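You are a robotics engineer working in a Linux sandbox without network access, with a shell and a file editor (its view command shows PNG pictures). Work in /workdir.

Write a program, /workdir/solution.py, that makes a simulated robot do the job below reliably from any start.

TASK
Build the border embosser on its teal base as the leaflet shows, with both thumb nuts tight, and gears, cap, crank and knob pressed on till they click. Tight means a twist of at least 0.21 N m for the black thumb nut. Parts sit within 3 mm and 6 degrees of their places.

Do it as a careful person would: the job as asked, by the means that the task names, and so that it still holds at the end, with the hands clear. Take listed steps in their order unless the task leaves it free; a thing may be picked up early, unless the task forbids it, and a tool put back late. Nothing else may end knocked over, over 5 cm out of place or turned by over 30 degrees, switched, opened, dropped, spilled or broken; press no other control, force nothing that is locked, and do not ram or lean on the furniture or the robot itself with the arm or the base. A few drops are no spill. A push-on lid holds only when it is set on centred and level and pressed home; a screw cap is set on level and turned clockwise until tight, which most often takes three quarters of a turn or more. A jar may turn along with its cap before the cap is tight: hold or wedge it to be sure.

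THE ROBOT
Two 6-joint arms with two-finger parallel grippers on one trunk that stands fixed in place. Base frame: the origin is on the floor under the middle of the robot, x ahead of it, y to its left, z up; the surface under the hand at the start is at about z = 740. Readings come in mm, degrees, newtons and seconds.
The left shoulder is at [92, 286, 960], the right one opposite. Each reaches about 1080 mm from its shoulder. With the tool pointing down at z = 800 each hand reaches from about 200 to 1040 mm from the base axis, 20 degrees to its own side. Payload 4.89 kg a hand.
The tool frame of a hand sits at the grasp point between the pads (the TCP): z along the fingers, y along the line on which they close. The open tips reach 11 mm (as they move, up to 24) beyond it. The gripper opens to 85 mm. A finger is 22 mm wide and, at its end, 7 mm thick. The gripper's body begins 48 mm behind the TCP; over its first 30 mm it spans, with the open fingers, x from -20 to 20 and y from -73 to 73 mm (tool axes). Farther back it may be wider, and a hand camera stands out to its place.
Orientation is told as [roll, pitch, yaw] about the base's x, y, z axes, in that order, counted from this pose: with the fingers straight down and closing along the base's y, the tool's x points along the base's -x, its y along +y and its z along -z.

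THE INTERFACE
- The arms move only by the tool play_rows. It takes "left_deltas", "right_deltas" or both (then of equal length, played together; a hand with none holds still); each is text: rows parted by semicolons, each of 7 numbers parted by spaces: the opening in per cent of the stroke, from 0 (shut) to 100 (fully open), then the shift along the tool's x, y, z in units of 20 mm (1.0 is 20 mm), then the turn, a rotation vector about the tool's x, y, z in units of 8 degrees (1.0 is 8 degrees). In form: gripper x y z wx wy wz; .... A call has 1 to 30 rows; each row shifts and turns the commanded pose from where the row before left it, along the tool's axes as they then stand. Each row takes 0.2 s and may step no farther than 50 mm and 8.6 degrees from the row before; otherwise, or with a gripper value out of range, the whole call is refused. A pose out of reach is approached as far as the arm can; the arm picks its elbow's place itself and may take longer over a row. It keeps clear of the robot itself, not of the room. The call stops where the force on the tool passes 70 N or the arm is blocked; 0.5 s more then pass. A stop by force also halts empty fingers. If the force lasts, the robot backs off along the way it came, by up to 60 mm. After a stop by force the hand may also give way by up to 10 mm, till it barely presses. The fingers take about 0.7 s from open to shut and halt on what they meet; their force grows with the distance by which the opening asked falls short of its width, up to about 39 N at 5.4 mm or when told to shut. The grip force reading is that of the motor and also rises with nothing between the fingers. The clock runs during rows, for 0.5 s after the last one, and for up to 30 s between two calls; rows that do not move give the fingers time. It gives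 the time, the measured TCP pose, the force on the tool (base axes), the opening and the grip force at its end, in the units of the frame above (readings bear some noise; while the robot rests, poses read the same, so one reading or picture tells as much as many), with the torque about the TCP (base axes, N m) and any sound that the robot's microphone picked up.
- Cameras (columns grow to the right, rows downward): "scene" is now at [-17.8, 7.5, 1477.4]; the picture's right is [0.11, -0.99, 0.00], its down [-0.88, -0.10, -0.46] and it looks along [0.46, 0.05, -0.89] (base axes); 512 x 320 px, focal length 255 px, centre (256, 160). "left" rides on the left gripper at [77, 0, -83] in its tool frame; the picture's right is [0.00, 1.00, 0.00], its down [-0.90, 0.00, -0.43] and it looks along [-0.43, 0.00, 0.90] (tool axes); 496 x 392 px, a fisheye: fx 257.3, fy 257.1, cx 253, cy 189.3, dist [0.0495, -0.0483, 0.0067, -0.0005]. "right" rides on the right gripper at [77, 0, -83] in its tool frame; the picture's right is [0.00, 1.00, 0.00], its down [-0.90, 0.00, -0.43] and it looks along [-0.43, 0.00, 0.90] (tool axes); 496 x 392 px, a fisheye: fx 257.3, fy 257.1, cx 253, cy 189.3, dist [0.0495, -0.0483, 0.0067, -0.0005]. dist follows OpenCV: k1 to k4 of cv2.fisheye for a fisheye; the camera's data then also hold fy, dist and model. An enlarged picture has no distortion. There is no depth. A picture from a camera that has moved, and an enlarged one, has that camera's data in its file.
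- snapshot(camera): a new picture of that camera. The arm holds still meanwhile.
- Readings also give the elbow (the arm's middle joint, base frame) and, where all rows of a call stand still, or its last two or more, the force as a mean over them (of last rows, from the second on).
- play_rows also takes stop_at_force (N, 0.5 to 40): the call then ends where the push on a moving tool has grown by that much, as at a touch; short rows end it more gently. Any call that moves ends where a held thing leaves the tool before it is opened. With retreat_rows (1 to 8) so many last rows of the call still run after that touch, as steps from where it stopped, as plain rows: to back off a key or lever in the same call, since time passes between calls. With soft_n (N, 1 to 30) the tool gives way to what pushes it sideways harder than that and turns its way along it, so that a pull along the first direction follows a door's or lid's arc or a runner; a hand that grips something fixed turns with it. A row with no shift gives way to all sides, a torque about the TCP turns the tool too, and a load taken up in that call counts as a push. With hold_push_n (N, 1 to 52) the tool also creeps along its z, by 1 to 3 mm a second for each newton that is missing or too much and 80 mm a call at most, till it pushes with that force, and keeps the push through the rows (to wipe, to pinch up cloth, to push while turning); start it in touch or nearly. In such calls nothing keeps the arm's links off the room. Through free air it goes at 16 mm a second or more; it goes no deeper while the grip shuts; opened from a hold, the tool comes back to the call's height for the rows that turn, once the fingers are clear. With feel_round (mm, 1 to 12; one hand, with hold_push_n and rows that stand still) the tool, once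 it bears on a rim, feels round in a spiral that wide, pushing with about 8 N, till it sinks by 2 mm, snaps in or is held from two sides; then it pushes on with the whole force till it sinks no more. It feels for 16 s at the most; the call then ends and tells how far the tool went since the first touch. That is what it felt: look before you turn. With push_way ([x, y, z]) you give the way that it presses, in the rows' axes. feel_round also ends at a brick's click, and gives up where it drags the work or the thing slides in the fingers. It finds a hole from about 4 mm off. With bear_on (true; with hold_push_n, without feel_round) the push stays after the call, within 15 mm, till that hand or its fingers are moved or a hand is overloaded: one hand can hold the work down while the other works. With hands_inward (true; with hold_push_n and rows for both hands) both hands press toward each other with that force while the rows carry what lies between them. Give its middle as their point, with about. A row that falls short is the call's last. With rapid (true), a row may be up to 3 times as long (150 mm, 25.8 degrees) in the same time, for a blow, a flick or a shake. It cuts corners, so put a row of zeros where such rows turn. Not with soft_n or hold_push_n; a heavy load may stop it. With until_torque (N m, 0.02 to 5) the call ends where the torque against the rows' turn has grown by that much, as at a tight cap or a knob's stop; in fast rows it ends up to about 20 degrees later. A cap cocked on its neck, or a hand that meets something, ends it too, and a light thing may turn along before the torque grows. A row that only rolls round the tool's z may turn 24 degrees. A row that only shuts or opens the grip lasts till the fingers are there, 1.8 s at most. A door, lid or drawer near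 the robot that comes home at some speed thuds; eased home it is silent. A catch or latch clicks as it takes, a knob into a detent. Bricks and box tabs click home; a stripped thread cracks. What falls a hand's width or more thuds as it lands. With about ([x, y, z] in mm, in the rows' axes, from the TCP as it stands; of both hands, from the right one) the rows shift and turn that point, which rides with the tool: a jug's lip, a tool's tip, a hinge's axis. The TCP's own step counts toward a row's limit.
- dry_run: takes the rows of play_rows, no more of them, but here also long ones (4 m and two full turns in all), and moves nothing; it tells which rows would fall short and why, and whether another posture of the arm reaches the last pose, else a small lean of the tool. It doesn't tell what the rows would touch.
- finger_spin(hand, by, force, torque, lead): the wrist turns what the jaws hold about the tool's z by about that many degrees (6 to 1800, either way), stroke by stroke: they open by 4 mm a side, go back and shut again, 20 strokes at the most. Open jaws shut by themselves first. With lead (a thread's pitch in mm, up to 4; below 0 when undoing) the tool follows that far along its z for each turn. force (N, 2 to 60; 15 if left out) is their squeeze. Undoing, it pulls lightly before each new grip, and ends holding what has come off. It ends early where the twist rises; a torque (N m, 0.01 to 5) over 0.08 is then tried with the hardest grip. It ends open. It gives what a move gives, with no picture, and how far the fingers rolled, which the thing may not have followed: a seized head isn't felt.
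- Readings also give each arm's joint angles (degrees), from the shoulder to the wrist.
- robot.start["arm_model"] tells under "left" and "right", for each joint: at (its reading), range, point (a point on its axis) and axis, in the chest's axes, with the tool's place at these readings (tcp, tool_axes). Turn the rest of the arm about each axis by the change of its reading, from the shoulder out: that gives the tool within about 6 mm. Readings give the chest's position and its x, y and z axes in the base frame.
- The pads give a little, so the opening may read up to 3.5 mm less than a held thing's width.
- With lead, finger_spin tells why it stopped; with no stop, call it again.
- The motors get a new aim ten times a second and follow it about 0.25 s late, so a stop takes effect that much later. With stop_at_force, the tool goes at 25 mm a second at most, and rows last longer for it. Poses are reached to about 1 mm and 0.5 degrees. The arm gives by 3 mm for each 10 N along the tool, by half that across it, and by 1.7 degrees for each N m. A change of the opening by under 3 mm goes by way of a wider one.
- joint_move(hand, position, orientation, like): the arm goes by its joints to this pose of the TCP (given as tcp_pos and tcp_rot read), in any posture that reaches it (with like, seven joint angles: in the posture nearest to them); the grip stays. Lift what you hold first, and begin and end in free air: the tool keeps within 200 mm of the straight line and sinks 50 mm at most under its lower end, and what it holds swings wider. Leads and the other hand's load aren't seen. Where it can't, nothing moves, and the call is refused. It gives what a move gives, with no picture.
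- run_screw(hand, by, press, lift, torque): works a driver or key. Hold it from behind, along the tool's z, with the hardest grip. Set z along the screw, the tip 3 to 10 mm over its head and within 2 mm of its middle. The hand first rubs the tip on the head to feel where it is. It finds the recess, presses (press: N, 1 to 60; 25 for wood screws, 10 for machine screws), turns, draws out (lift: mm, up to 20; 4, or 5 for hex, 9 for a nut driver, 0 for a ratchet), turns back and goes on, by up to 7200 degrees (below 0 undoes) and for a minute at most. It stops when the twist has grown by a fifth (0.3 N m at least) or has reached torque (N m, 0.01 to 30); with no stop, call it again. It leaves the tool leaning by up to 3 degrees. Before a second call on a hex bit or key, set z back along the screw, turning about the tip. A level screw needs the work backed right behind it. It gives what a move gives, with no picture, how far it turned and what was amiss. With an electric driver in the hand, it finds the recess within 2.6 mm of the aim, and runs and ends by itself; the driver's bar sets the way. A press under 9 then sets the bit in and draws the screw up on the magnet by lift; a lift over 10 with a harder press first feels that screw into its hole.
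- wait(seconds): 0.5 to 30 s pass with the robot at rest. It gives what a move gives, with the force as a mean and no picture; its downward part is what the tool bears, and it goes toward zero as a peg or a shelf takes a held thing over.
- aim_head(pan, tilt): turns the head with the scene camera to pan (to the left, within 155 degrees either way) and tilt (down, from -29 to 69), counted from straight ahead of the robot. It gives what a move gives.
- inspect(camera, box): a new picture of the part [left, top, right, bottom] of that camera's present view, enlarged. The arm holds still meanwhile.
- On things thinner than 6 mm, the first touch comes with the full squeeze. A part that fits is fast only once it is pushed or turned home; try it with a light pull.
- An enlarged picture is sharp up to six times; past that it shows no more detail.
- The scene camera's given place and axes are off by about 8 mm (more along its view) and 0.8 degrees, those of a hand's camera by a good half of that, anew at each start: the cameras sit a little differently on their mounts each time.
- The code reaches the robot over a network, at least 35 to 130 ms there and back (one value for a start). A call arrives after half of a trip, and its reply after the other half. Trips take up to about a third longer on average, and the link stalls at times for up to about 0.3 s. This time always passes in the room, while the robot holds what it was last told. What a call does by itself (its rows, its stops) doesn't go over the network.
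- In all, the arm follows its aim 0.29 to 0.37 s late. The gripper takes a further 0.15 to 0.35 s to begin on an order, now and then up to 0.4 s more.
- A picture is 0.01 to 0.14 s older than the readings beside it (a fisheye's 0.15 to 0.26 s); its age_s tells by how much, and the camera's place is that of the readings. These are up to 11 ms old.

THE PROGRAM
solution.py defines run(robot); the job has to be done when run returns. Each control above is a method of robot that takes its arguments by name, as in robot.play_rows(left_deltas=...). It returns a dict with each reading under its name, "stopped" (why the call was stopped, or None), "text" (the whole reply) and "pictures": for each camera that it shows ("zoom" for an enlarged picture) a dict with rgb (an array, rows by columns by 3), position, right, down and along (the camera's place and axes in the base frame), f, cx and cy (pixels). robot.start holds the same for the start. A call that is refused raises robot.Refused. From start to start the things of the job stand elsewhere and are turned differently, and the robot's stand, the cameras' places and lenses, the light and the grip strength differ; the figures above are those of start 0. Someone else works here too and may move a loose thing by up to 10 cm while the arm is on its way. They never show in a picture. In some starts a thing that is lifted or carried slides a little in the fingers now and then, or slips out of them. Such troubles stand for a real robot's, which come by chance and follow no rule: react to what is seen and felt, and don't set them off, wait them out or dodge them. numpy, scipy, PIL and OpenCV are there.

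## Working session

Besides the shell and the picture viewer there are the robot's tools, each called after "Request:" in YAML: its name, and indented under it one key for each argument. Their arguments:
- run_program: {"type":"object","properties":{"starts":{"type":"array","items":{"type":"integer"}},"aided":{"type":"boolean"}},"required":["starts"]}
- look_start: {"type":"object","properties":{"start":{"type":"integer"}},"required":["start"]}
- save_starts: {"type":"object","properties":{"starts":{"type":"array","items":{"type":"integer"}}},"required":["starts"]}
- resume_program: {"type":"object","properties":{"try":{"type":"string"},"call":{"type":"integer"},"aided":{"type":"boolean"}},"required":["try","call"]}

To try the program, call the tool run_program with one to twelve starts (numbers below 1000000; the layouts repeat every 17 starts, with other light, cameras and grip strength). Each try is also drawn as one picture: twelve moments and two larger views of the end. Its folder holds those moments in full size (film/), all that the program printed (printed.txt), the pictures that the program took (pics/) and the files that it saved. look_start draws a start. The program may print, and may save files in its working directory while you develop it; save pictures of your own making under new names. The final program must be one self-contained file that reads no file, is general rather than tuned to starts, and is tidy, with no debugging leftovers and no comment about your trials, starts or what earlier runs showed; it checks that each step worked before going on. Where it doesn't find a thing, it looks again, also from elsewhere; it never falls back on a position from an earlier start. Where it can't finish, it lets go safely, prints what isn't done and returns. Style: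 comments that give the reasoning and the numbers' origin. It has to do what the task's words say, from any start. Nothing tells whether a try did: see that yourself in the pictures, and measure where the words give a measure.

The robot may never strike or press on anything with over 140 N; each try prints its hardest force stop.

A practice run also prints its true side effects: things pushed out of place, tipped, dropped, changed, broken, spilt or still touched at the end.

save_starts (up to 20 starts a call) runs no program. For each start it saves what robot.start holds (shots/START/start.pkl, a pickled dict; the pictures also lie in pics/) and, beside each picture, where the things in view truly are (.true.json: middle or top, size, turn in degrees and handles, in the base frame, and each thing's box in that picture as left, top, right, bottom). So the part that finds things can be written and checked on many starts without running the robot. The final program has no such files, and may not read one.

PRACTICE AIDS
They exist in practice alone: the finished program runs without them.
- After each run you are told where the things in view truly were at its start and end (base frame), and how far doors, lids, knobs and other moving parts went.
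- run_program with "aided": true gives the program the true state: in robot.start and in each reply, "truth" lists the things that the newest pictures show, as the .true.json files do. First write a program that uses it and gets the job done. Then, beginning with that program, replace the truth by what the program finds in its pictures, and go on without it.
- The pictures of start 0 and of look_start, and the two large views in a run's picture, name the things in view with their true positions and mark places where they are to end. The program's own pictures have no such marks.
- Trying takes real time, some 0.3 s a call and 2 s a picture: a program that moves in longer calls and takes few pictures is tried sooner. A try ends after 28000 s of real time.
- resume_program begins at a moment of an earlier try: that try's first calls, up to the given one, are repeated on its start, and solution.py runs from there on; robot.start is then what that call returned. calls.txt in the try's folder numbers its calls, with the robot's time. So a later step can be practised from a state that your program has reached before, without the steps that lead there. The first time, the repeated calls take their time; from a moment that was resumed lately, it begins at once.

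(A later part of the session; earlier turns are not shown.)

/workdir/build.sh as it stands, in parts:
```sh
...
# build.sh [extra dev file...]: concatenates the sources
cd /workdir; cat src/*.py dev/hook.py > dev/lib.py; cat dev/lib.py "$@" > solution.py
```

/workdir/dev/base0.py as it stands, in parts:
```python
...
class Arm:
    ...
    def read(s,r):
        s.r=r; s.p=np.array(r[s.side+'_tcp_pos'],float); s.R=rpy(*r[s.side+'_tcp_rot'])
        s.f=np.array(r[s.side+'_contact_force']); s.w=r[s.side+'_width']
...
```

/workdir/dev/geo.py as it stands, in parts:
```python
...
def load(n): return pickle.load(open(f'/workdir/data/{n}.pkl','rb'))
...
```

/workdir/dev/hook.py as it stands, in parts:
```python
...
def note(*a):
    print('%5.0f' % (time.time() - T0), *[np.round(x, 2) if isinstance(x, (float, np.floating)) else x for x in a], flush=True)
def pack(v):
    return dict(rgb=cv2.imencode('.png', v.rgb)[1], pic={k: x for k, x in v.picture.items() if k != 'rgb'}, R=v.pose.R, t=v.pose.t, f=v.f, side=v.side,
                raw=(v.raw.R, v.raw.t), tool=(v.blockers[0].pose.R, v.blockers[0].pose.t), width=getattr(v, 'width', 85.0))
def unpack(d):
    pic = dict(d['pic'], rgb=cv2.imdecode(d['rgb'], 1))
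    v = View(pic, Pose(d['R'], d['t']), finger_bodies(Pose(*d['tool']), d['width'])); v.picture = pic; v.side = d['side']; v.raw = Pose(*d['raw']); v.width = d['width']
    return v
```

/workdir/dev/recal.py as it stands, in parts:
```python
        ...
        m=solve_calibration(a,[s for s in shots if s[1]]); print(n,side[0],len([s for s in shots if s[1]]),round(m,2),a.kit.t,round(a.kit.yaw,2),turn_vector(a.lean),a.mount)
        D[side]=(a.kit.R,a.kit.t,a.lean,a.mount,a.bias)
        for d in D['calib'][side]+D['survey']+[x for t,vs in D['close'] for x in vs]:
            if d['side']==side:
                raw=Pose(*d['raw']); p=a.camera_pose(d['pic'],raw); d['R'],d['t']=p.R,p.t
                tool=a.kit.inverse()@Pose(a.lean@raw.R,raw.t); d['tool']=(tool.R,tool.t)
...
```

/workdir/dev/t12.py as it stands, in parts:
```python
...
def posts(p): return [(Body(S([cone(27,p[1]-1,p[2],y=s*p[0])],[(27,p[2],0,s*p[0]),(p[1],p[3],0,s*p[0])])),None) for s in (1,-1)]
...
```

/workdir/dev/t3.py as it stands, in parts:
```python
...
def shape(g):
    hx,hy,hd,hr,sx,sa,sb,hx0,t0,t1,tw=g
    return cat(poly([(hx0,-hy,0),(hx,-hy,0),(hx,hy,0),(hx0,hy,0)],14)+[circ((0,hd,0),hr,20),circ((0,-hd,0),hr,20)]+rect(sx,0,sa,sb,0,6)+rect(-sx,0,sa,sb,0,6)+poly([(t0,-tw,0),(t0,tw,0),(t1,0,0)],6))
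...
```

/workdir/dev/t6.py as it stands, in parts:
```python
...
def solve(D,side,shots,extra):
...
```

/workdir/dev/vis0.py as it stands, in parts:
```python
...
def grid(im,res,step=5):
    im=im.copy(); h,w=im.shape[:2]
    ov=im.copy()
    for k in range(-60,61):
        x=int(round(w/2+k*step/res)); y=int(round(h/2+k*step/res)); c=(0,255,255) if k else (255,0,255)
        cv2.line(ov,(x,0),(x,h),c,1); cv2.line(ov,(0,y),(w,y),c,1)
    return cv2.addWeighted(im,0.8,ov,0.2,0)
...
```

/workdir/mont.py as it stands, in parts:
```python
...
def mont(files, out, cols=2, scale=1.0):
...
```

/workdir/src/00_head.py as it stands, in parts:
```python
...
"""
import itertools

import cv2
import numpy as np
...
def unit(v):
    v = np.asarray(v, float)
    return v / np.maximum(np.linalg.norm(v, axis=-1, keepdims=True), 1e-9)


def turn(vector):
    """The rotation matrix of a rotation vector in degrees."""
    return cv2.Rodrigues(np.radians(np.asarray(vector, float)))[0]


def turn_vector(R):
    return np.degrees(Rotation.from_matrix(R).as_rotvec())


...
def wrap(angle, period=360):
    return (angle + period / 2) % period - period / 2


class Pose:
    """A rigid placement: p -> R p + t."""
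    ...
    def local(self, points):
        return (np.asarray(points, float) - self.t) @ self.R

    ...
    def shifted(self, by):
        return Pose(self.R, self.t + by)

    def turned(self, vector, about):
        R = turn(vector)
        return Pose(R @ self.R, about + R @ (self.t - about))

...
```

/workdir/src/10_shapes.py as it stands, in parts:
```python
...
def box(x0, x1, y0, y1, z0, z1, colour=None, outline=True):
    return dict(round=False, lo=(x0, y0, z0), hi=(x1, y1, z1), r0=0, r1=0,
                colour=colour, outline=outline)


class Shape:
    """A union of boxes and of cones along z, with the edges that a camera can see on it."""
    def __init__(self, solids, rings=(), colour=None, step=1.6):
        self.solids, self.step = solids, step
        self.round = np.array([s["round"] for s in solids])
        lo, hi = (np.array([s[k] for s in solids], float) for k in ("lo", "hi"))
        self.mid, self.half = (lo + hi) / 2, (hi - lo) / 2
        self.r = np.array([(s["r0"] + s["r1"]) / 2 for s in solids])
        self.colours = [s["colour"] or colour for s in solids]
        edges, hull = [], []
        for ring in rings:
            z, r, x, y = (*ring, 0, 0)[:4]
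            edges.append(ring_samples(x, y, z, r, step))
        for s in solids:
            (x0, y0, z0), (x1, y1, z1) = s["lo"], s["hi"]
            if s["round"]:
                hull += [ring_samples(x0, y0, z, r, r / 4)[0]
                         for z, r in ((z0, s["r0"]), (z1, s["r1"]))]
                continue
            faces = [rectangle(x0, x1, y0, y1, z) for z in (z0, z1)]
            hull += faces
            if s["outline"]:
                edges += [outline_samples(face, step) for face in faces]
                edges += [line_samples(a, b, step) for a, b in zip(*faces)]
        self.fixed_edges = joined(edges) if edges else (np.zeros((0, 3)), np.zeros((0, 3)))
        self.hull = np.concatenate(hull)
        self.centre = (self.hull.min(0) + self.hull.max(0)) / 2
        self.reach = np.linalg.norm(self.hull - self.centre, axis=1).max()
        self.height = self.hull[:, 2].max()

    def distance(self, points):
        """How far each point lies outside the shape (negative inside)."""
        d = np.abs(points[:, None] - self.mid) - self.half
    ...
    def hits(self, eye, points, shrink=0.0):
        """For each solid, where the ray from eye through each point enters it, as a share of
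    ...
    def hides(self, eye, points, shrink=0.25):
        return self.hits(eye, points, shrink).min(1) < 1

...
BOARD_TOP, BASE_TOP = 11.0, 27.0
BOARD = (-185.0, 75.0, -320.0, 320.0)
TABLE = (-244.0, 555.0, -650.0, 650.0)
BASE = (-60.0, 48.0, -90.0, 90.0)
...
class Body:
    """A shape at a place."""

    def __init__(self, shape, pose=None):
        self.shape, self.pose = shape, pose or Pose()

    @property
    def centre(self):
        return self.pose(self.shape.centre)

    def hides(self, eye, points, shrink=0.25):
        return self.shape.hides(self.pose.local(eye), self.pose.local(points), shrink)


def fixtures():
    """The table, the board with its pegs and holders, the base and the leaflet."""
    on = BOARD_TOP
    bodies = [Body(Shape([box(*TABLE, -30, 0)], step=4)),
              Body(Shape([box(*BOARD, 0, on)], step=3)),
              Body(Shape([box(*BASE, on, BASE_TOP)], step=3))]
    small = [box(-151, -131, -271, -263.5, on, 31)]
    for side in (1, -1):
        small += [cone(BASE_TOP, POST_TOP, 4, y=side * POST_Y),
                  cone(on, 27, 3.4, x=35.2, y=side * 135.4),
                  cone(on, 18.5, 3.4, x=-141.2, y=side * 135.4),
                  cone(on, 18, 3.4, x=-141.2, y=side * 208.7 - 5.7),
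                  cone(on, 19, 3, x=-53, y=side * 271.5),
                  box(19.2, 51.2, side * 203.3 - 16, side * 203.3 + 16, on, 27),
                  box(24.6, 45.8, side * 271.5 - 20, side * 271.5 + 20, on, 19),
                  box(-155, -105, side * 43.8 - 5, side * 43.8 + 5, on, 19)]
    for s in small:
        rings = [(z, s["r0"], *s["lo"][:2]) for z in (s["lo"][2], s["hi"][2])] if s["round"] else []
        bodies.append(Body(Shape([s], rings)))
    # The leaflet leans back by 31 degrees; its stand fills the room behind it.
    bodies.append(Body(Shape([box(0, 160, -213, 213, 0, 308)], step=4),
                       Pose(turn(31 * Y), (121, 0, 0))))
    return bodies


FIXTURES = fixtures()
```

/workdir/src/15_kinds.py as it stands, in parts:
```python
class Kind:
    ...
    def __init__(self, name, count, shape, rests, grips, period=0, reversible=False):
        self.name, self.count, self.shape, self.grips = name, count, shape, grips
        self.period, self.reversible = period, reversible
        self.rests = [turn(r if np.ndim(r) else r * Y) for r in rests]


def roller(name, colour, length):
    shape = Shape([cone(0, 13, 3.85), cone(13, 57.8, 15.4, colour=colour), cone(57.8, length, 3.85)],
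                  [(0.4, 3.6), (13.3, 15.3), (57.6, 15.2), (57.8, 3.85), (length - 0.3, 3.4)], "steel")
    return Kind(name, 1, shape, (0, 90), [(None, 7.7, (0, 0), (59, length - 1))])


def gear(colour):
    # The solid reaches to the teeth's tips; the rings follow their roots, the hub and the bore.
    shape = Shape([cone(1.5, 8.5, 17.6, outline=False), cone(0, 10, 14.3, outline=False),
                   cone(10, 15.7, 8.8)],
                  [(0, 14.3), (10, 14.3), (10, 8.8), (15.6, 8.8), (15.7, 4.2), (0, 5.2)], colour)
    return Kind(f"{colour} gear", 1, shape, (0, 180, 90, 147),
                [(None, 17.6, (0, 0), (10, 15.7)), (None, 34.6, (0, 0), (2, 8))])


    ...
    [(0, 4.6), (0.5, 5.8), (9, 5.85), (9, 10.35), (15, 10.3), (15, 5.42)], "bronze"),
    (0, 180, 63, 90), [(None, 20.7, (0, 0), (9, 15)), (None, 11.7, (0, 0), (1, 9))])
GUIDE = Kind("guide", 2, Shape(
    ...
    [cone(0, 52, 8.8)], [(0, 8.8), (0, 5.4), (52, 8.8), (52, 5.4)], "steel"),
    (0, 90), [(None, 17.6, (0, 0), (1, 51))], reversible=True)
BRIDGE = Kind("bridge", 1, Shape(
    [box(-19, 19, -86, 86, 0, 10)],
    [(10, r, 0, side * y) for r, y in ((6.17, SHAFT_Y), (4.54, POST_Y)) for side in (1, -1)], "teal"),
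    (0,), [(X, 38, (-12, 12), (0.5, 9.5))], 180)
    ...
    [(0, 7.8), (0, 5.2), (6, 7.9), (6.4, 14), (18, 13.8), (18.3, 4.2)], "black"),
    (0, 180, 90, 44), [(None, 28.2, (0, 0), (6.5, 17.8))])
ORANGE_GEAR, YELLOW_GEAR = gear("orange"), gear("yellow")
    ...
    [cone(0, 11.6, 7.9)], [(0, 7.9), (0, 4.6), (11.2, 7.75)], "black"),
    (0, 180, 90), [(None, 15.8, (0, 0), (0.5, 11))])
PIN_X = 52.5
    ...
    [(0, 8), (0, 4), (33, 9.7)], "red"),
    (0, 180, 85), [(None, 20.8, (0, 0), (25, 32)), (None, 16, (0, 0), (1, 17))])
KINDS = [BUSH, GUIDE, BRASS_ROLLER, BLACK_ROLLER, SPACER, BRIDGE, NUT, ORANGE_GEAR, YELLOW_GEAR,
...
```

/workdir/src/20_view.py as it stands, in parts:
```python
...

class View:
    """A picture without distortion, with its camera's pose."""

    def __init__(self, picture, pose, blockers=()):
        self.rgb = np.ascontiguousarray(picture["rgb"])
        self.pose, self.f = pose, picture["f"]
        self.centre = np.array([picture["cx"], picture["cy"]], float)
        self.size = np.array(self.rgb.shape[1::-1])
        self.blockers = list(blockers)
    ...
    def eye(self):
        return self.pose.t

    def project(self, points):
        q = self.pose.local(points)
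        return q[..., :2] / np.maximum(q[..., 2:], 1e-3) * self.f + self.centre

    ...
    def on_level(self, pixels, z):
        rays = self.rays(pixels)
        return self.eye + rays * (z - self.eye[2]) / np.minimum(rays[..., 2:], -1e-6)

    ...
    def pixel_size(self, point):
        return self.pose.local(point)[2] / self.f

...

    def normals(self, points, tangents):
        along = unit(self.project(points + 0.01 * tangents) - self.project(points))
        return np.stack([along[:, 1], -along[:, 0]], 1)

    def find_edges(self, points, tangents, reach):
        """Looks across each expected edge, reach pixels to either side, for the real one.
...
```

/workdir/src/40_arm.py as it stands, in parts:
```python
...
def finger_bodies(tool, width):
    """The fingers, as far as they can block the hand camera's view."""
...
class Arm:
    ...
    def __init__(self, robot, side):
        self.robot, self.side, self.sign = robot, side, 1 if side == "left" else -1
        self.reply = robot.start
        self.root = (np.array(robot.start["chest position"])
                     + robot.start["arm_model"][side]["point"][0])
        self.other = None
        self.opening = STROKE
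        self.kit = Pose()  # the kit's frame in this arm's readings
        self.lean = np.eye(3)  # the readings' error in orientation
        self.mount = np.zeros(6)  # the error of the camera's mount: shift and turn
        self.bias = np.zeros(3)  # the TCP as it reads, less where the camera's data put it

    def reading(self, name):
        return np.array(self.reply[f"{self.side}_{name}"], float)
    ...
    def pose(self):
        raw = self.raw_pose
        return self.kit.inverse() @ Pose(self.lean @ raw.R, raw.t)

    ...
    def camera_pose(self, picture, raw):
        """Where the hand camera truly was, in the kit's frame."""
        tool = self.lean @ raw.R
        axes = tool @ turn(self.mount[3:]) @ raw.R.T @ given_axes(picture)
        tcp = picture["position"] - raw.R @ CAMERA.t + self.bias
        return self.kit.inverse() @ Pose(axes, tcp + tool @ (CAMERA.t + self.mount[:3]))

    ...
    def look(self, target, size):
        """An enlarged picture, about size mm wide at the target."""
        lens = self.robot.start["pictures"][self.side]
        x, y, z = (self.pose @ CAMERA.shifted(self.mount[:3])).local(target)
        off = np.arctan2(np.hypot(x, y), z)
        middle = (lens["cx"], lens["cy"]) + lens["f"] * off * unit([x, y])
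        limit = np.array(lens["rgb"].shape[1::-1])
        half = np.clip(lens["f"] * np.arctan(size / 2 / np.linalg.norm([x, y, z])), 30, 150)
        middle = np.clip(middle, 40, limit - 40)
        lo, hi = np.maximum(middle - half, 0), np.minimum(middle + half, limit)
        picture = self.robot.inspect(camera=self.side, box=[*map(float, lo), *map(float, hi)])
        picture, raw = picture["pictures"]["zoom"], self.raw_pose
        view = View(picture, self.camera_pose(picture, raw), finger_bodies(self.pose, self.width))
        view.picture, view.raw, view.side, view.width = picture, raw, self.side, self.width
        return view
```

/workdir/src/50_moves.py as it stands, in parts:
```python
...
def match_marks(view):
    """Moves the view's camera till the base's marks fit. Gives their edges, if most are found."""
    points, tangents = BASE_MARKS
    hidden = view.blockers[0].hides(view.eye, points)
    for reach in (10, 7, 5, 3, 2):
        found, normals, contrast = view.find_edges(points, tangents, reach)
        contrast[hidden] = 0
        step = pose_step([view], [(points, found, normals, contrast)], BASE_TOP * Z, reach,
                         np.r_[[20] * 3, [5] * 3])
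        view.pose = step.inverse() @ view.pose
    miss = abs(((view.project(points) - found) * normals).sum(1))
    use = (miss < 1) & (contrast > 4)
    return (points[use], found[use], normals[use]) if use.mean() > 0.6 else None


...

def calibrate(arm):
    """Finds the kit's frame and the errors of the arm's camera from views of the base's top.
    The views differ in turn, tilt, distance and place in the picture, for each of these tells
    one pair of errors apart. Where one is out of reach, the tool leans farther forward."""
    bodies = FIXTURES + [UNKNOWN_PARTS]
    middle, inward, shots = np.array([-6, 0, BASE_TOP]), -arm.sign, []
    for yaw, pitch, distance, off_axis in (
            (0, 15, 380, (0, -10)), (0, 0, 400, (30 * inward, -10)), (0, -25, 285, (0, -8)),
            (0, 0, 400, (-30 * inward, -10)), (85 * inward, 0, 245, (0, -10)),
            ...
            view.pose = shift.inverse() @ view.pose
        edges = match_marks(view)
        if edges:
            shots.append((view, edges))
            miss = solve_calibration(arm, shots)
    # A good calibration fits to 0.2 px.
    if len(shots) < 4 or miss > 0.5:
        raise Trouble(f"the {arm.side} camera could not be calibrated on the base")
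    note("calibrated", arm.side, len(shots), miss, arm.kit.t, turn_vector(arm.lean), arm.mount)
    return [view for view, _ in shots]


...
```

View /workdir/tmp/s.png

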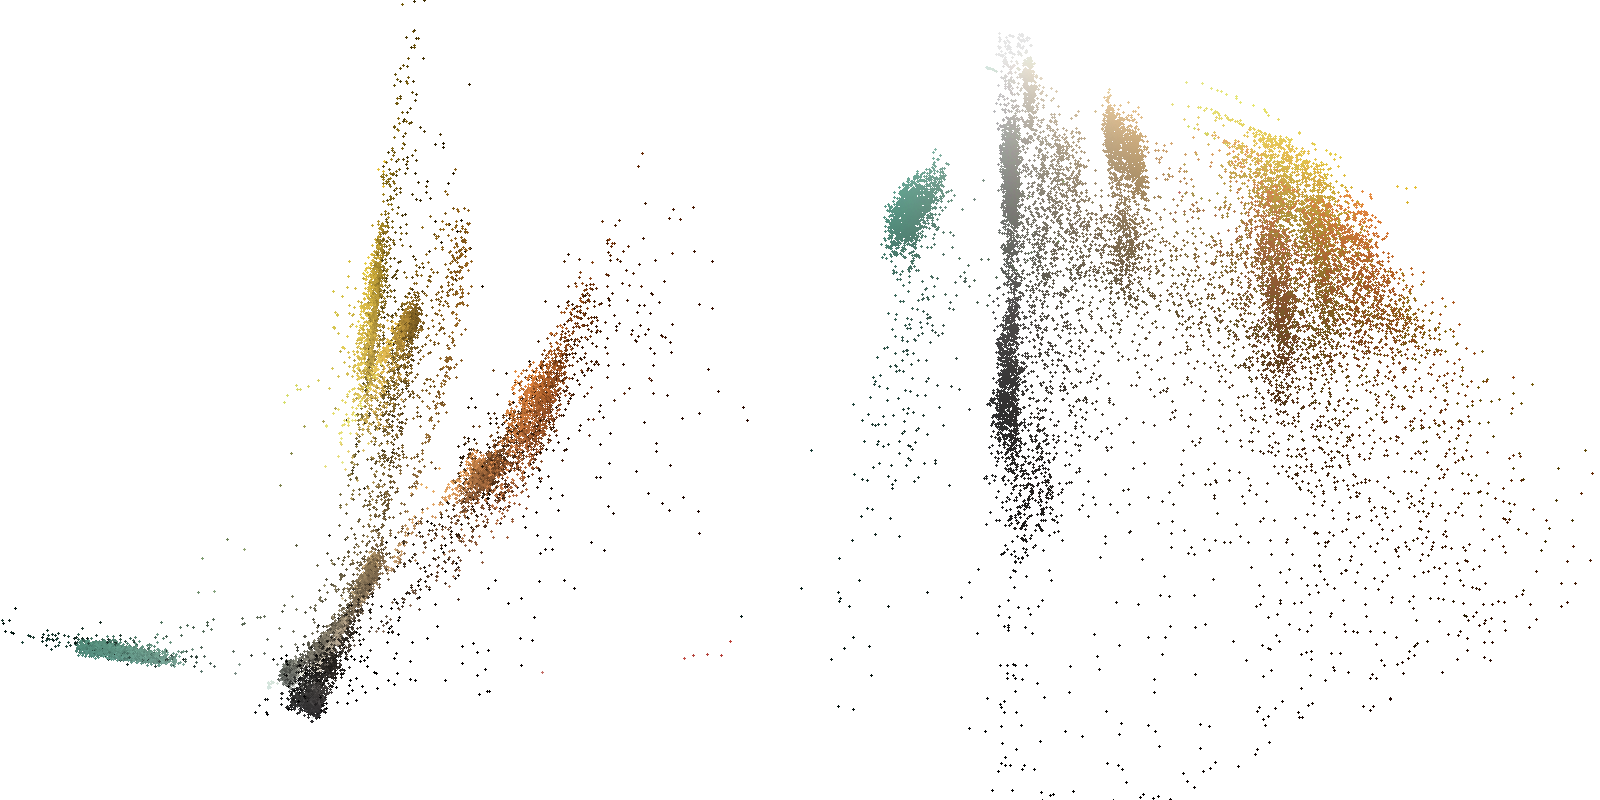

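```bash
cd /workdir && python3 - <<'E'
p='src/20_view.py'; s=open(p).read()
a=s.index('class View:'); b=s.index('    @property\n    def eye')
s=s[:a]+'''# The ranges of log(red / green), log(green / blue) and log(brightness) that each material shows
# in light and shade, once the wooden board is scaled to WOOD. Steel mirrors what is round it.
WOOD = np.array([196, 167, 125])
COLOURS = {"bronze": ((0.3, 0.33, 3.0), (0.6, 0.75, 5.2)),
           "orange": ((0.42, 0.45, 3.3), (0.7, 0.95, 5.2)),
           "yellow": ((0.08, 0.5, 3.3), (0.25, 1.4, 5.4)),
           "brass": ((0.12, 0.5, 3.8), (0.36, 1.2, 5.4)),
           "red": ((0.55, -0.05, 3.3), (1.4, 0.3, 5.2)),
           "black": ((-0.05, -0.05, 2.0), (0.1, 0.12, 4.45)),
           "white": ((0.0, 0.03, 4.6), (0.1, 0.18, 5.8)),
           "steel": ((-0.08, -0.03, 3.8), (0.2, 0.36, 5.8)),
           "teal": ((-0.7, 0.05, 3.5), (-0.25, 0.17, 5.3)),
           "wood": ((0.11, 0.2, 4.3), (0.2, 0.36, 5.5)),
           "table": ((-0.04, 0.03, 4.55), (0.0, 0.09, 5.25))}


def within(points, area, margin=0):
    x, y = points[..., 0], points[..., 1]
    return ((x > area[0] + margin) & (x < area[1] - margin)
            & (y > area[2] + margin) & (y < area[3] - margin))


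def ground(points):
    """The height of the table, the board or the base under each point."""
    return np.where(within(points, BASE), BASE_TOP, np.where(within(points, BOARD), BOARD_TOP, 0))


class View:
    """A picture without distortion, with its camera's pose."""

    def __init__(self, picture, pose, gain=1.0, blockers=()):
        self.rgb = np.ascontiguousarray(picture["rgb"])
        self.pose, self.f, self.gain = pose, picture["f"], gain
        self.centre = np.array([picture["cx"], picture["cy"]], float)
        self.size = np.array(self.rgb.shape[1::-1])
        self.blockers = list(blockers)
        self.tone = cv2.GaussianBlur((self.rgb * gain).astype(np.float32), (0, 0), 0.7)
        self.evidence = {}

'''+s[b:]
a=s.index('    def normals(')
s=s[:a]+'''    def grid(self, step=1):
        return np.stack(np.meshgrid(*(np.arange(0, n, step) for n in self.size)), -1)

    def fits(self, colour):
        """How well each second pixel fits a material, from 0 to 1."""
        r, g, b = np.moveaxis(np.log(self.tone[::2, ::2] + 10), -1, 0)
        seen, (lo, hi) = np.stack([r - g, g - b, (r + g + b) / 3], -1), COLOURS[colour]
        return np.exp(-0.5 * (((seen - np.clip(seen, lo, hi)) / (0.04, 0.05, 0.12)) ** 2).sum(-1))

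    @cached_property
    def over_table(self):
        """Which of every second pixel show the table or what is on it, not the leaflet."""
        spots = self.on_level(self.grid(2), 0)
        return within(spots, TABLE, 2) & ~LEAFLET.hides(
            self.eye, spots.reshape(-1, 3), -4).reshape(spots.shape[:2])

    @cached_property
    def bare(self):
        """How well each second pixel fits what would be seen there without the loose parts."""
        on_base, on_board = (self.on_level(self.grid(2), z) for z in (BASE_TOP, BOARD_TOP))
        return np.maximum.reduce([self.fits("teal") * within(on_base, BASE, -12),
                                  self.fits("wood") * within(on_board, BOARD, -8),
                                  self.fits("table") * ~within(on_board, BOARD, 3),
                                  ~self.over_table])

    def speaks_for(self, colour):
        """Each second pixel's evidence, from -1 to 1, that a part of this material is there."""
        if colour not in self.evidence:
            fits = self.fits(colour)
            self.evidence[colour] = (fits * (2 - self.bare) - 1.05).astype(np.float16)
        return self.evidence[colour]

    @cached_property
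    def creases(self):
        """Where the picture has an edge, and the direction of its normal (0 to 180)."""
        slopes = np.stack([cv2.Sobel(self.tone, -1, *way) for way in ((1, 0), (0, 1))], -1)
        slopes *= 220 / (self.tone[..., None] + 30)
        strongest = (slopes ** 2).sum(-1).argmax(-1)[..., None, None]
        dx, dy = np.moveaxis(np.take_along_axis(slopes, strongest, 2)[:, :, 0], -1, 0)
        # On this scale grain, the wood's figure and soft shadows stay under 35.
        thin = cv2.Canny(dx.astype(np.int16), dy.astype(np.int16), 28, 55, L2gradient=True) > 0
        return thin, (np.degrees(np.arctan2(dy, dx)) % 180).astype(np.uint8)

    @cached_property
    def edge_distance(self):
        """For eight directions, how far the nearest edge that runs that way is (quarter px)."""
        thin, angle = self.creases
        masks = [~(thin & (abs(wrap(angle - 22.5 * k, 180)) < 24)) for k in range(8)]
        return np.array([np.minimum(4 * cv2.distanceTransform(m.astype(np.uint8), cv2.DIST_L2, 3),
                                    255) for m in masks]).astype(np.uint8)

'''+s[a:]
open(p,'w').write(s)
p='src/00_head.py'; s=open(p).read()
s=s.replace('import itertools\n','import itertools\nfrom functools import cached_property\n')
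open(p,'w').write(s)
p='src/10_shapes.py'; s=open(p).read()
a=s.index('    # The leaflet leans back'); b=s.index('FIXTURES = fixtures()')
s=s[:a]+'''    return bodies


# The leaflet leans back by 31 degrees; its stand fills the room behind it.
LEAFLET = Body(Shape([box(0, 160, -215, 215, 0, 311)], step=4), Pose(turn(31 * Y), (121, 0, 0)))
FIXTURES = fixtures() + [LEAFLET]


'''
s=s.replace('"""The table, the board with its pegs and holders, the base and the leaflet."""','"""The table, the board with its pegs and holders, and the base with its posts."""')
open(p,'w').write(s)
p='src/40_arm.py'; s=open(p).read()
s=s.replace('self.camera_pose(picture, raw), finger_bodies(self.pose, self.width))','self.camera_pose(picture, raw), self.gain,\n                    finger_bodies(self.pose, self.width))')
s=s.replace('''data put it
''','''data put it
        self.gain = np.ones(3)  # takes out the camera's colour cast
''')
open(p,'w').write(s)
p='src/50_moves.py'; s=open(p).read()
s=s.replace('''def calibrate(arm):''','''def colour_gain(views):
    """The factors that give the board round the base the colour WOOD."""
    wood = []
    for view in views:
        spots = view.on_level(view.grid(4), BOARD_TOP)
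        wood.append(view.rgb[::4, ::4][within(spots, BOARD, 8) & ~within(spots, (-170, 75, -115, 115))])
    return WOOD / np.median(np.concatenate(wood), 0)


def calibrate(arm):''')
s=s.replace('''    note("calibrated"''','''    arm.gain = colour_gain([view for view, _ in shots])
    note("calibrated"''')
open(p,'w').write(s)
p='dev/hook.py'; s=open(p).read()
s=s.replace("Pose(d['R'], d['t']), finger","Pose(d['R'], d['t']), d.get('gain', 1.0), finger").replace("f=v.f, side","gain=v.gain, side")
open(p,'w').write(s)
p='dev/recal.py'; s=open(p).read()
s=s.replace("                raw=Pose(*d['raw'])","                d['gain']=gain; raw=Pose(*d['raw'])").replace("        D[side]=(a.kit","        gain=colour_gain([v for v,e in shots])\n        D[side]=(a.kit")
open(p,'w').write(s)
E
cat > src/30_fit.py <<'E'
# ---------------------------------------------------------------------------------------------
# Finding parts: shapes are laid over the pictures, and moved till edges and colours agree
# ---------------------------------------------------------------------------------------------

class Part(Body):
    def __init__(self, kind, pose):
        super().__init__(kind.shape, pose)
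        self.kind = kind
        self.score = self.sharp = self.coloured = 0.0

    @property
    def lowest(self):
        return self.pose(self.shape.hull)[:, 2].min()

    def overlaps(self, other, depth=3):
        if np.linalg.norm(self.centre - other.centre) > self.shape.reach + other.shape.reach:
            return False
        return any(a.shape.distance(a.pose.local(b.pose(b.shape.core))).min() < 1 - depth / 2
                   for a, b in ((self, other), (other, self)))


def in_the_way(view, body, others):
    """Those of the others, and of the fingers, that could hide some of the body."""
    way = body.centre - view.eye
    near = []
    for other in others:
        share = np.clip((other.centre - view.eye) @ way / (way @ way), 0, 1)
        off = np.linalg.norm(view.eye + share * way - other.centre)
        if other is not body and off < other.shape.reach + body.shape.reach:
            near.append(other)
    return near + view.blockers


def unhidden(view, points, blockers, shrink=0.25):
    seen = view.inside(view.project(points))
    for blocker in blockers:
        seen &= ~blocker.hides(view.eye, points, shrink)
    return seen


def seen_edges(view, body, blockers=None):
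    points, tangents = body.shape.edges(body.pose.local(view.eye))
    points, tangents = body.pose(points), tangents @ body.pose.R.T
    if blockers is None:
        return points, tangents
    seen = unhidden(view, points, blockers)
    return points[seen], tangents[seen]


def seen_faces(view, body, blockers=None):
    """Points spread evenly over the body's picture, their materials, and the area of each."""
    cell = body.shape.cell
    corners = view.project(body.pose(body.shape.hull))
    step = cell / view.pixel_size(body.centre)
    lo, hi = np.maximum(corners.min(0), -view.size), np.minimum(corners.max(0), 2 * view.size)
    pixels = np.stack(np.meshgrid(*map(np.arange, lo + step / 2, hi, (step, step))), -1)
    rays = view.rays(pixels.reshape(-1, 2))
    depths = body.shape.hits(body.pose.local(view.eye), body.pose.local(view.eye + rays), 0.6)
    hit = np.isfinite(depths.min(1))
    points = view.eye + rays[hit] * depths[hit].min(1, keepdims=True)
    colours = np.array(body.shape.colours)[depths[hit].argmin(1)]
    if blockers is not None:
        seen = unhidden(view, points, blockers)
        points, colours = points[seen], colours[seen]
    return points, colours, cell ** 2


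# A millimetre of edge that is found counts as much as this many square millimetres of colour.
AREA_PER_EDGE = 6.0
# An edge of the shape that is not in the picture counts against it by this share.
MISSING_EDGE = 0.35


def edge_lengths(view, body, points, tangents):
    return body.shape.step * np.linalg.norm(np.cross(tangents, unit(points - view.eye)), axis=1)


def agreement(view, body, shifts, tolerance, blockers=None):
    """How well the body agrees with the picture when moved across it by each shift (px)."""
    def looked_up(image, pixels, scale, layers=0):
        at = np.rint((pixels + shifts[:, None]) / scale).astype(np.int32)
        height, width = image.shape[-2:]
        x, y = at[..., 0], at[..., 1]
        inside = (x >= 0) & (x < width) & (y >= 0) & (y < height)
        return image.take(((layers * height + y) * width + x) * inside), inside

    points, tangents = seen_edges(view, body, blockers)
    normals = view.normals(points, tangents)
    layers = np.rint(np.degrees(np.arctan2(normals[:, 1], normals[:, 0])) / 22.5).astype(int) % 8
    far, inside = looked_up(view.edge_distance, view.project(points), 1, layers)
    width = 4 * max(tolerance / view.pixel_size(body.centre), 1.5)
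    support = (np.exp(-0.5 * (np.arange(256) / width) ** 2) - MISSING_EDGE).astype(np.float32)
    total = (support.take(far) * inside) @ edge_lengths(view, body, points, tangents)
    points, colours, area = seen_faces(view, body, blockers)
    for colour in set(colours):
        evidence, inside = looked_up(view.speaks_for(colour), view.project(points[colours == colour]), 2)
        total += (evidence * inside).sum(1, dtype=float) * area / AREA_PER_EDGE
    return total


def judge(part, views, others):
    """Sets the part's score, the share of its edges that are found, and that of its colour."""
    scores, found, length, fitting, faces = [], 0, 1e-6, 0, 1e-6
    for view in views:
        blockers = in_the_way(view, part, others)
        points, tangents = seen_edges(view, part, blockers)
        if len(points) < 8:
            continue
        size = view.pixel_size(part.centre)
        edges, normals, contrast = view.find_edges(points, tangents, max(1.5, 0.8 / size))
        miss = ((edges - view.project(points)) * normals).sum(1) / max(1.0, 0.45 / size)
        support = np.exp(-0.5 * miss ** 2) * np.clip((contrast - 1.5) / 5, 0, 1)
        lengths = edge_lengths(view, part, points, tangents)
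        score = (support - MISSING_EDGE) @ lengths
        found, length = found + support @ lengths, length + lengths.sum()
        points, colours, area = seen_faces(view, part, blockers)
        for colour in set(colours):
            x, y = (view.project(points[colours == colour]) / 2).astype(int).T
            evidence = view.speaks_for(colour)[y, x].astype(float)
            score += evidence.sum() * area / AREA_PER_EDGE
            fitting, faces = fitting + (evidence > -0.5).sum(), faces + len(x)
        scores.append(score)
    part.score = sum(scores) / max(len(scores), 1)
    part.sharp, part.coloured = found / length, fitting / faces
    return part


def pose_step(sightings, about, stiffness, pull=np.zeros(6)):
    """The small motion that brings model edges onto the edges found; the stiffness holds each
    of its shifts and turns near pull."""
    rows, misses, scales = [], [], []
    for view, reach, points, found, normals, contrast in sightings:
        use = contrast > 3
        points, found, normals = points[use], found[use], normals[use]
        q = view.pose.local(points)
        slope = np.column_stack([normals, -(normals * q[:, :2]).sum(1) / q[:, 2]])
        slope = (slope * view.f / q[:, 2:]) @ view.pose.R.T
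        rows.append(np.hstack([slope, np.radians(np.cross(points - about, slope))]))
        misses.append(((found - view.project(points)) * normals).sum(1))
        scales.append(max(0.5, reach / 3) * np.sqrt(1 + 8 / contrast[use]))
    rows, misses, scales = map(np.concatenate, (rows, misses, scales))
    step = np.zeros(6)
    for leniency in (4, 2, 2, 2):
        # Neighbouring points err alike, hence the small weight; far-off ones count less still.
        weights = 0.25 / scales ** 2 / (1 + ((misses - rows @ step) / (leniency * scales)) ** 2) ** 2
        step = np.linalg.solve(rows.T * weights @ rows + stiffness,
                               rows.T @ (weights * misses) + stiffness @ pull)
    return Pose().turned(step[3:], about).shifted(step[:3])


def springs(shifts, turns, R=np.eye(3)):
    """The stiffness that goes with these spreads along and about the axes R."""
    frame = np.kron(np.eye(2), R)
    return frame @ np.diag(1 / np.r_[shifts, turns] ** 2.0) @ frame.T


RESTING = springs((5, 5, 0.1), (0.3, 0.3, 15))
FREE = springs((5, 5, 4), (12, 12, 15))


def fit(part, views, others, stiffness, reaches=(2.5, 1.8, 1.2, 0.8, 0.6), prior=None):
    """The part moved till its edges lie on those of the pictures, held near the prior pose."""
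    part, prior = Part(part.kind, part.pose), prior or part.pose
    blockers = [in_the_way(view, part, others) for view in views]
    for reach in reaches:
        sightings = []
        for view, near in zip(views, blockers):
            points, tangents = seen_edges(view, part, near)
            pixels = max(1.5, reach / view.pixel_size(part.centre))
            if len(points) >= 8:
                sightings.append((view, pixels, points, *view.find_edges(points, tangents, pixels)))
        if sightings:
            pull = np.r_[prior(part.shape.centre) - part.centre, turn_vector(prior.R @ part.pose.R.T)]
            part.pose = pose_step(sightings, part.centre, stiffness, pull) @ part.pose
    return judge(part, views, others)


def resting(kind, R, place, level):
    """The part turned by R, with its middle over place and its lowest point on the level."""
    t = place - R @ kind.shape.centre
    return Part(kind, Pose(R, (t[0], t[1], level - (kind.shape.hull @ R[2]).min())))


def levels_near(part):
    return sorted(set(ground(part.centre + 1.3 * (part.pose(part.shape.hull) - part.centre))))


def on_sight_line(view, pixel, kind, R, level):
    height = resting(kind, R, np.zeros(3), level).centre[2]
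    return resting(kind, R, view.on_level(pixel, height), level)


def search(kind, view, pixels, views, others, keep=4):
    """The best ways in which a part of this kind can lie with its middle on one of the pixels."""
    middle = pixels.mean(0)
    level = ground(view.on_level(middle, BOARD_TOP))
    guesses = []
    for R in kind.orientations:
        totals = agreement(view, on_sight_line(view, middle, kind, R, level), pixels - middle, 1.3)
        guesses.append((totals.max(), pixels[totals.argmax()], R))
    guesses.sort(key=lambda guess: -guess[0])
    found = []
    for total, pixel, R in guesses[:keep]:
        if total < max(8, 0.6 * guesses[0][0]):
            break
        for level in levels_near(on_sight_line(view, pixel, kind, R, level)):
            found.append(fit(on_sight_line(view, pixel, kind, R, level), views, others, FREE))
    return sorted(found, key=lambda part: -part.score)


def blobs(view, known):
    """The patches of the picture that neither the bare table nor the known bodies explain."""
    pixels = view.grid(2)
    far = (view.eye + 2000 * view.rays(pixels)).reshape(-1, 3)
    edges = cv2.dilate(view.creases[0].astype(np.uint8), np.ones((2, 2)))[::2, ::2]
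    lines, covered = np.zeros_like(edges), np.zeros_like(edges)
    for body in FIXTURES[:2]:
        for x, y in view.project(body.shape.fixed_edges[0]).clip(-99, 999):
            cv2.circle(lines, (int(x / 2), int(y / 2)), 3, 1, -1)
    for body in FIXTURES[2:-1] + known:
        outline = cv2.convexHull((view.project(body.pose(body.shape.hull)) / 2).clip(-999, 999).astype(np.int32))
        cv2.fillConvexPoly(lines, outline, 1)
        cv2.polylines(lines, [outline], True, 1, 5)
        if isinstance(body, Part):
            cv2.fillConvexPoly(covered, outline, 1)
            cv2.polylines(covered, [outline], True, 1, 3)
    coloured = np.maximum.reduce([view.speaks_for(c) for c in ("bronze", "yellow", "red", "black", "white")])
    coloured = cv2.morphologyEx((coloured > 0.5).astype(np.uint8), cv2.MORPH_OPEN, np.ones((4, 4)))
    mask = (edges & ~lines | coloured & ~covered) & view.over_table
    mask[view.blockers[0].hides(view.eye, far, -2).reshape(mask.shape)] = 0
    size = 2 * view.pixel_size(view.on_level(view.centre, 0))
    disc = cv2.getStructuringElement(cv2.MORPH_ELLIPSE, (int(9 / size) | 1,) * 2)
    solid = ndimage.binary_fill_holes(cv2.morphologyEx(mask, cv2.MORPH_CLOSE, disc))
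    solid = cv2.morphologyEx(solid.astype(np.uint8), cv2.MORPH_OPEN, np.ones((3, 3)))
    labels, count = ndimage.label(cv2.dilate(solid, disc))
    # The smallest part, the cap, covers 190 square mm.
    return [labels == k for k in range(1, count + 1) if solid[labels == k].sum() * size ** 2 > 70]


def candidates(kinds, view, views, known):
    """All that the view's unexplained patches could be."""
    found = []
    for patch in blobs(view, known):
        pixels = view.grid(2)[patch]
        spot = view.on_level(pixels.mean(0), BOARD_TOP)
        seeing = [v for v in views if v.inside(v.project(spot), -20)]
        area = (2 * view.pixel_size(spot)) ** 2
        pixels = pixels[(pixels.sum(1) // 2) % 2 == 0]
        for kind in kinds:
            colour = kind.colour
            enough = (view.speaks_for(colour)[patch] > (-0.3 if colour == "steel" else 0.3)).sum()
            if enough * area > (250 if colour == "steel" else 60):
                found += search(kind, view, pixels, seeing, FIXTURES[1:] + known)[:2]
    return found


def choose(found, wanted):
    """The best candidates that leave each other room, as many of each kind as are wanted."""
    chosen = []
    for part in sorted(found, key=lambda part: -part.score):
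        if (part.sharp > 0.35 and part.coloured > 0.6
                and sum(p.kind is part.kind for p in chosen) < wanted.count(part.kind)
                and not any(part.overlaps(p) for p in chosen)):
            chosen.append(part)
    return chosen


E
python3 - <<'E'
p='/workdir/src/10_shapes.py'; s=open(p).read()
s=s.replace('''        self.height = self.hull[:, 2].max()
''','''        self.height = self.hull[:, 2].max()
        self.cell = 1 + self.reach / 14
        self.core = np.concatenate([self.mid + share * self.half * Z for share in (-0.6, 0, 0.6)])
''')
open(p,'w').write(s)
p='/workdir/src/15_kinds.py'; s=open(p).read()
s=s.replace('''        self.rests = [turn(r if np.ndim(r) else r * Y) for r in rests]
''','''        self.rests = [turn(r if np.ndim(r) else r * Y) for r in rests]
        self.colour = next((c for c in shape.colours if c != "steel"), "steel")

    @cached_property
    def orientations(self):
        """Each rest at enough turns about the vertical that no edge is over 2.5 mm off."""
        found = []
        for R in self.rests:
            sweep = self.shape.reach * np.hypot(*R[:2, 2]) if not self.period else self.shape.reach
            span = 180 if self.period == 180 and abs(R[2, 2]) > 0.99 or self.reversible else 360
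            steps = max(1, round(np.radians(span) * min(sweep, 32) / 5))
            found += [turn(span * k / steps * Z) @ R for k in range(steps)]
        return found
''')
s=s.replace('(0, 90), [(None, 7.7','(0, 80, 90, 103), [(None, 7.7').replace('(0, 180, 90, 147)','(0, 18, 36, 60, 90, 147, 165, 180)').replace('(0, 180, 63, 90)','(0, 20, 42, 63, 90, 120, 155, 180)')
s=s.replace('(0, 90), [(None, 17.6','(0, 90, 75, 105), [(None, 17.6').replace('(0, 180, 90, 44)','(0, 20, 44, 68, 90, 120, 158, 180)').replace('(0, 180, 90), [(None, 15.8','(0, 35, 65, 90, 130, 180), [(None, 15.8').replace('(0, 180, 85)','(0, 25, 60, 85, 110, 180)')
open(p,'w').write(s)
p='/workdir/src/50_moves.py'; s=open(p).read()
s=s.replace('''        step = pose_step([view], [(points, found, normals, contrast)], BASE_TOP * Z, reach,
                         np.r_[[20] * 3, [5] * 3])
''','''        step = pose_step([(view, reach, points, found, normals, contrast)], BASE_TOP * Z,
                         springs([20] * 3, [5] * 3))
''')
open(p,'w').write(s)
E
./build.sh; python3 dev/recal.py runs/008* runs/009_start{18,19,20,23,24,25,26,28,29} runs/010* | awk '{print $1,$2,$3,$4}' | tr '\n' ';'
cat > dev/t14.py <<'E'
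from geo import *
n=int(sys.argv[1]); D=load(n); vs=[unpack(d) for d in D['survey']]
known=[Part(BRIDGE,Pose(None,(-130,0,19)))]
ims=[]
for v in vs[::2]:
    im=v.rgb[...,::-1].copy(); im[v.creases[0]]=(255,0,255)
    for b in blobs(v,known):
        c,_=cv2.findContours(cv2.resize(b.astype(np.uint8),None,fx=2,fy=2),cv2.RETR_LIST,1); cv2.drawContours(im,c,-1,(255,0,0),1)
    ims.append(im)
mont(ims,'tmp/s.png',4,0.9)
E
python3 dev/t14.py 26
```

```text
17 l 7 0.18;17 r 7 0.2;18 l 7 0.23;18 r 7 0.18;19 l 7 0.16;19 r 7 0.12;20 l 7 0.12;20 r 7 0.16;23 l 7 0.19;23 r 7 0.19;24 l 5 0.12;24 r 7 0.18;25 l 7 0.14;25 r 7 0.17;26 l 7 0.18;26 r 7 0.19;28 l 7 0.18;28 r 7 0.16;29 l 7 0.2;29 r 7 0.15;21 l 4 0.19;21 r 7 0.14;22 l 7 0.18;22 r 6 0.12;27 l 6 0.17;27 r 4 0.19;30 l 7 0.14;30 r 4 0.24;31 l 7 0.18;31 r 7 0.17;32 l 7 0.17;32 r 7 0.14;33 l 7 0.17;33 r 7 0.21;
```

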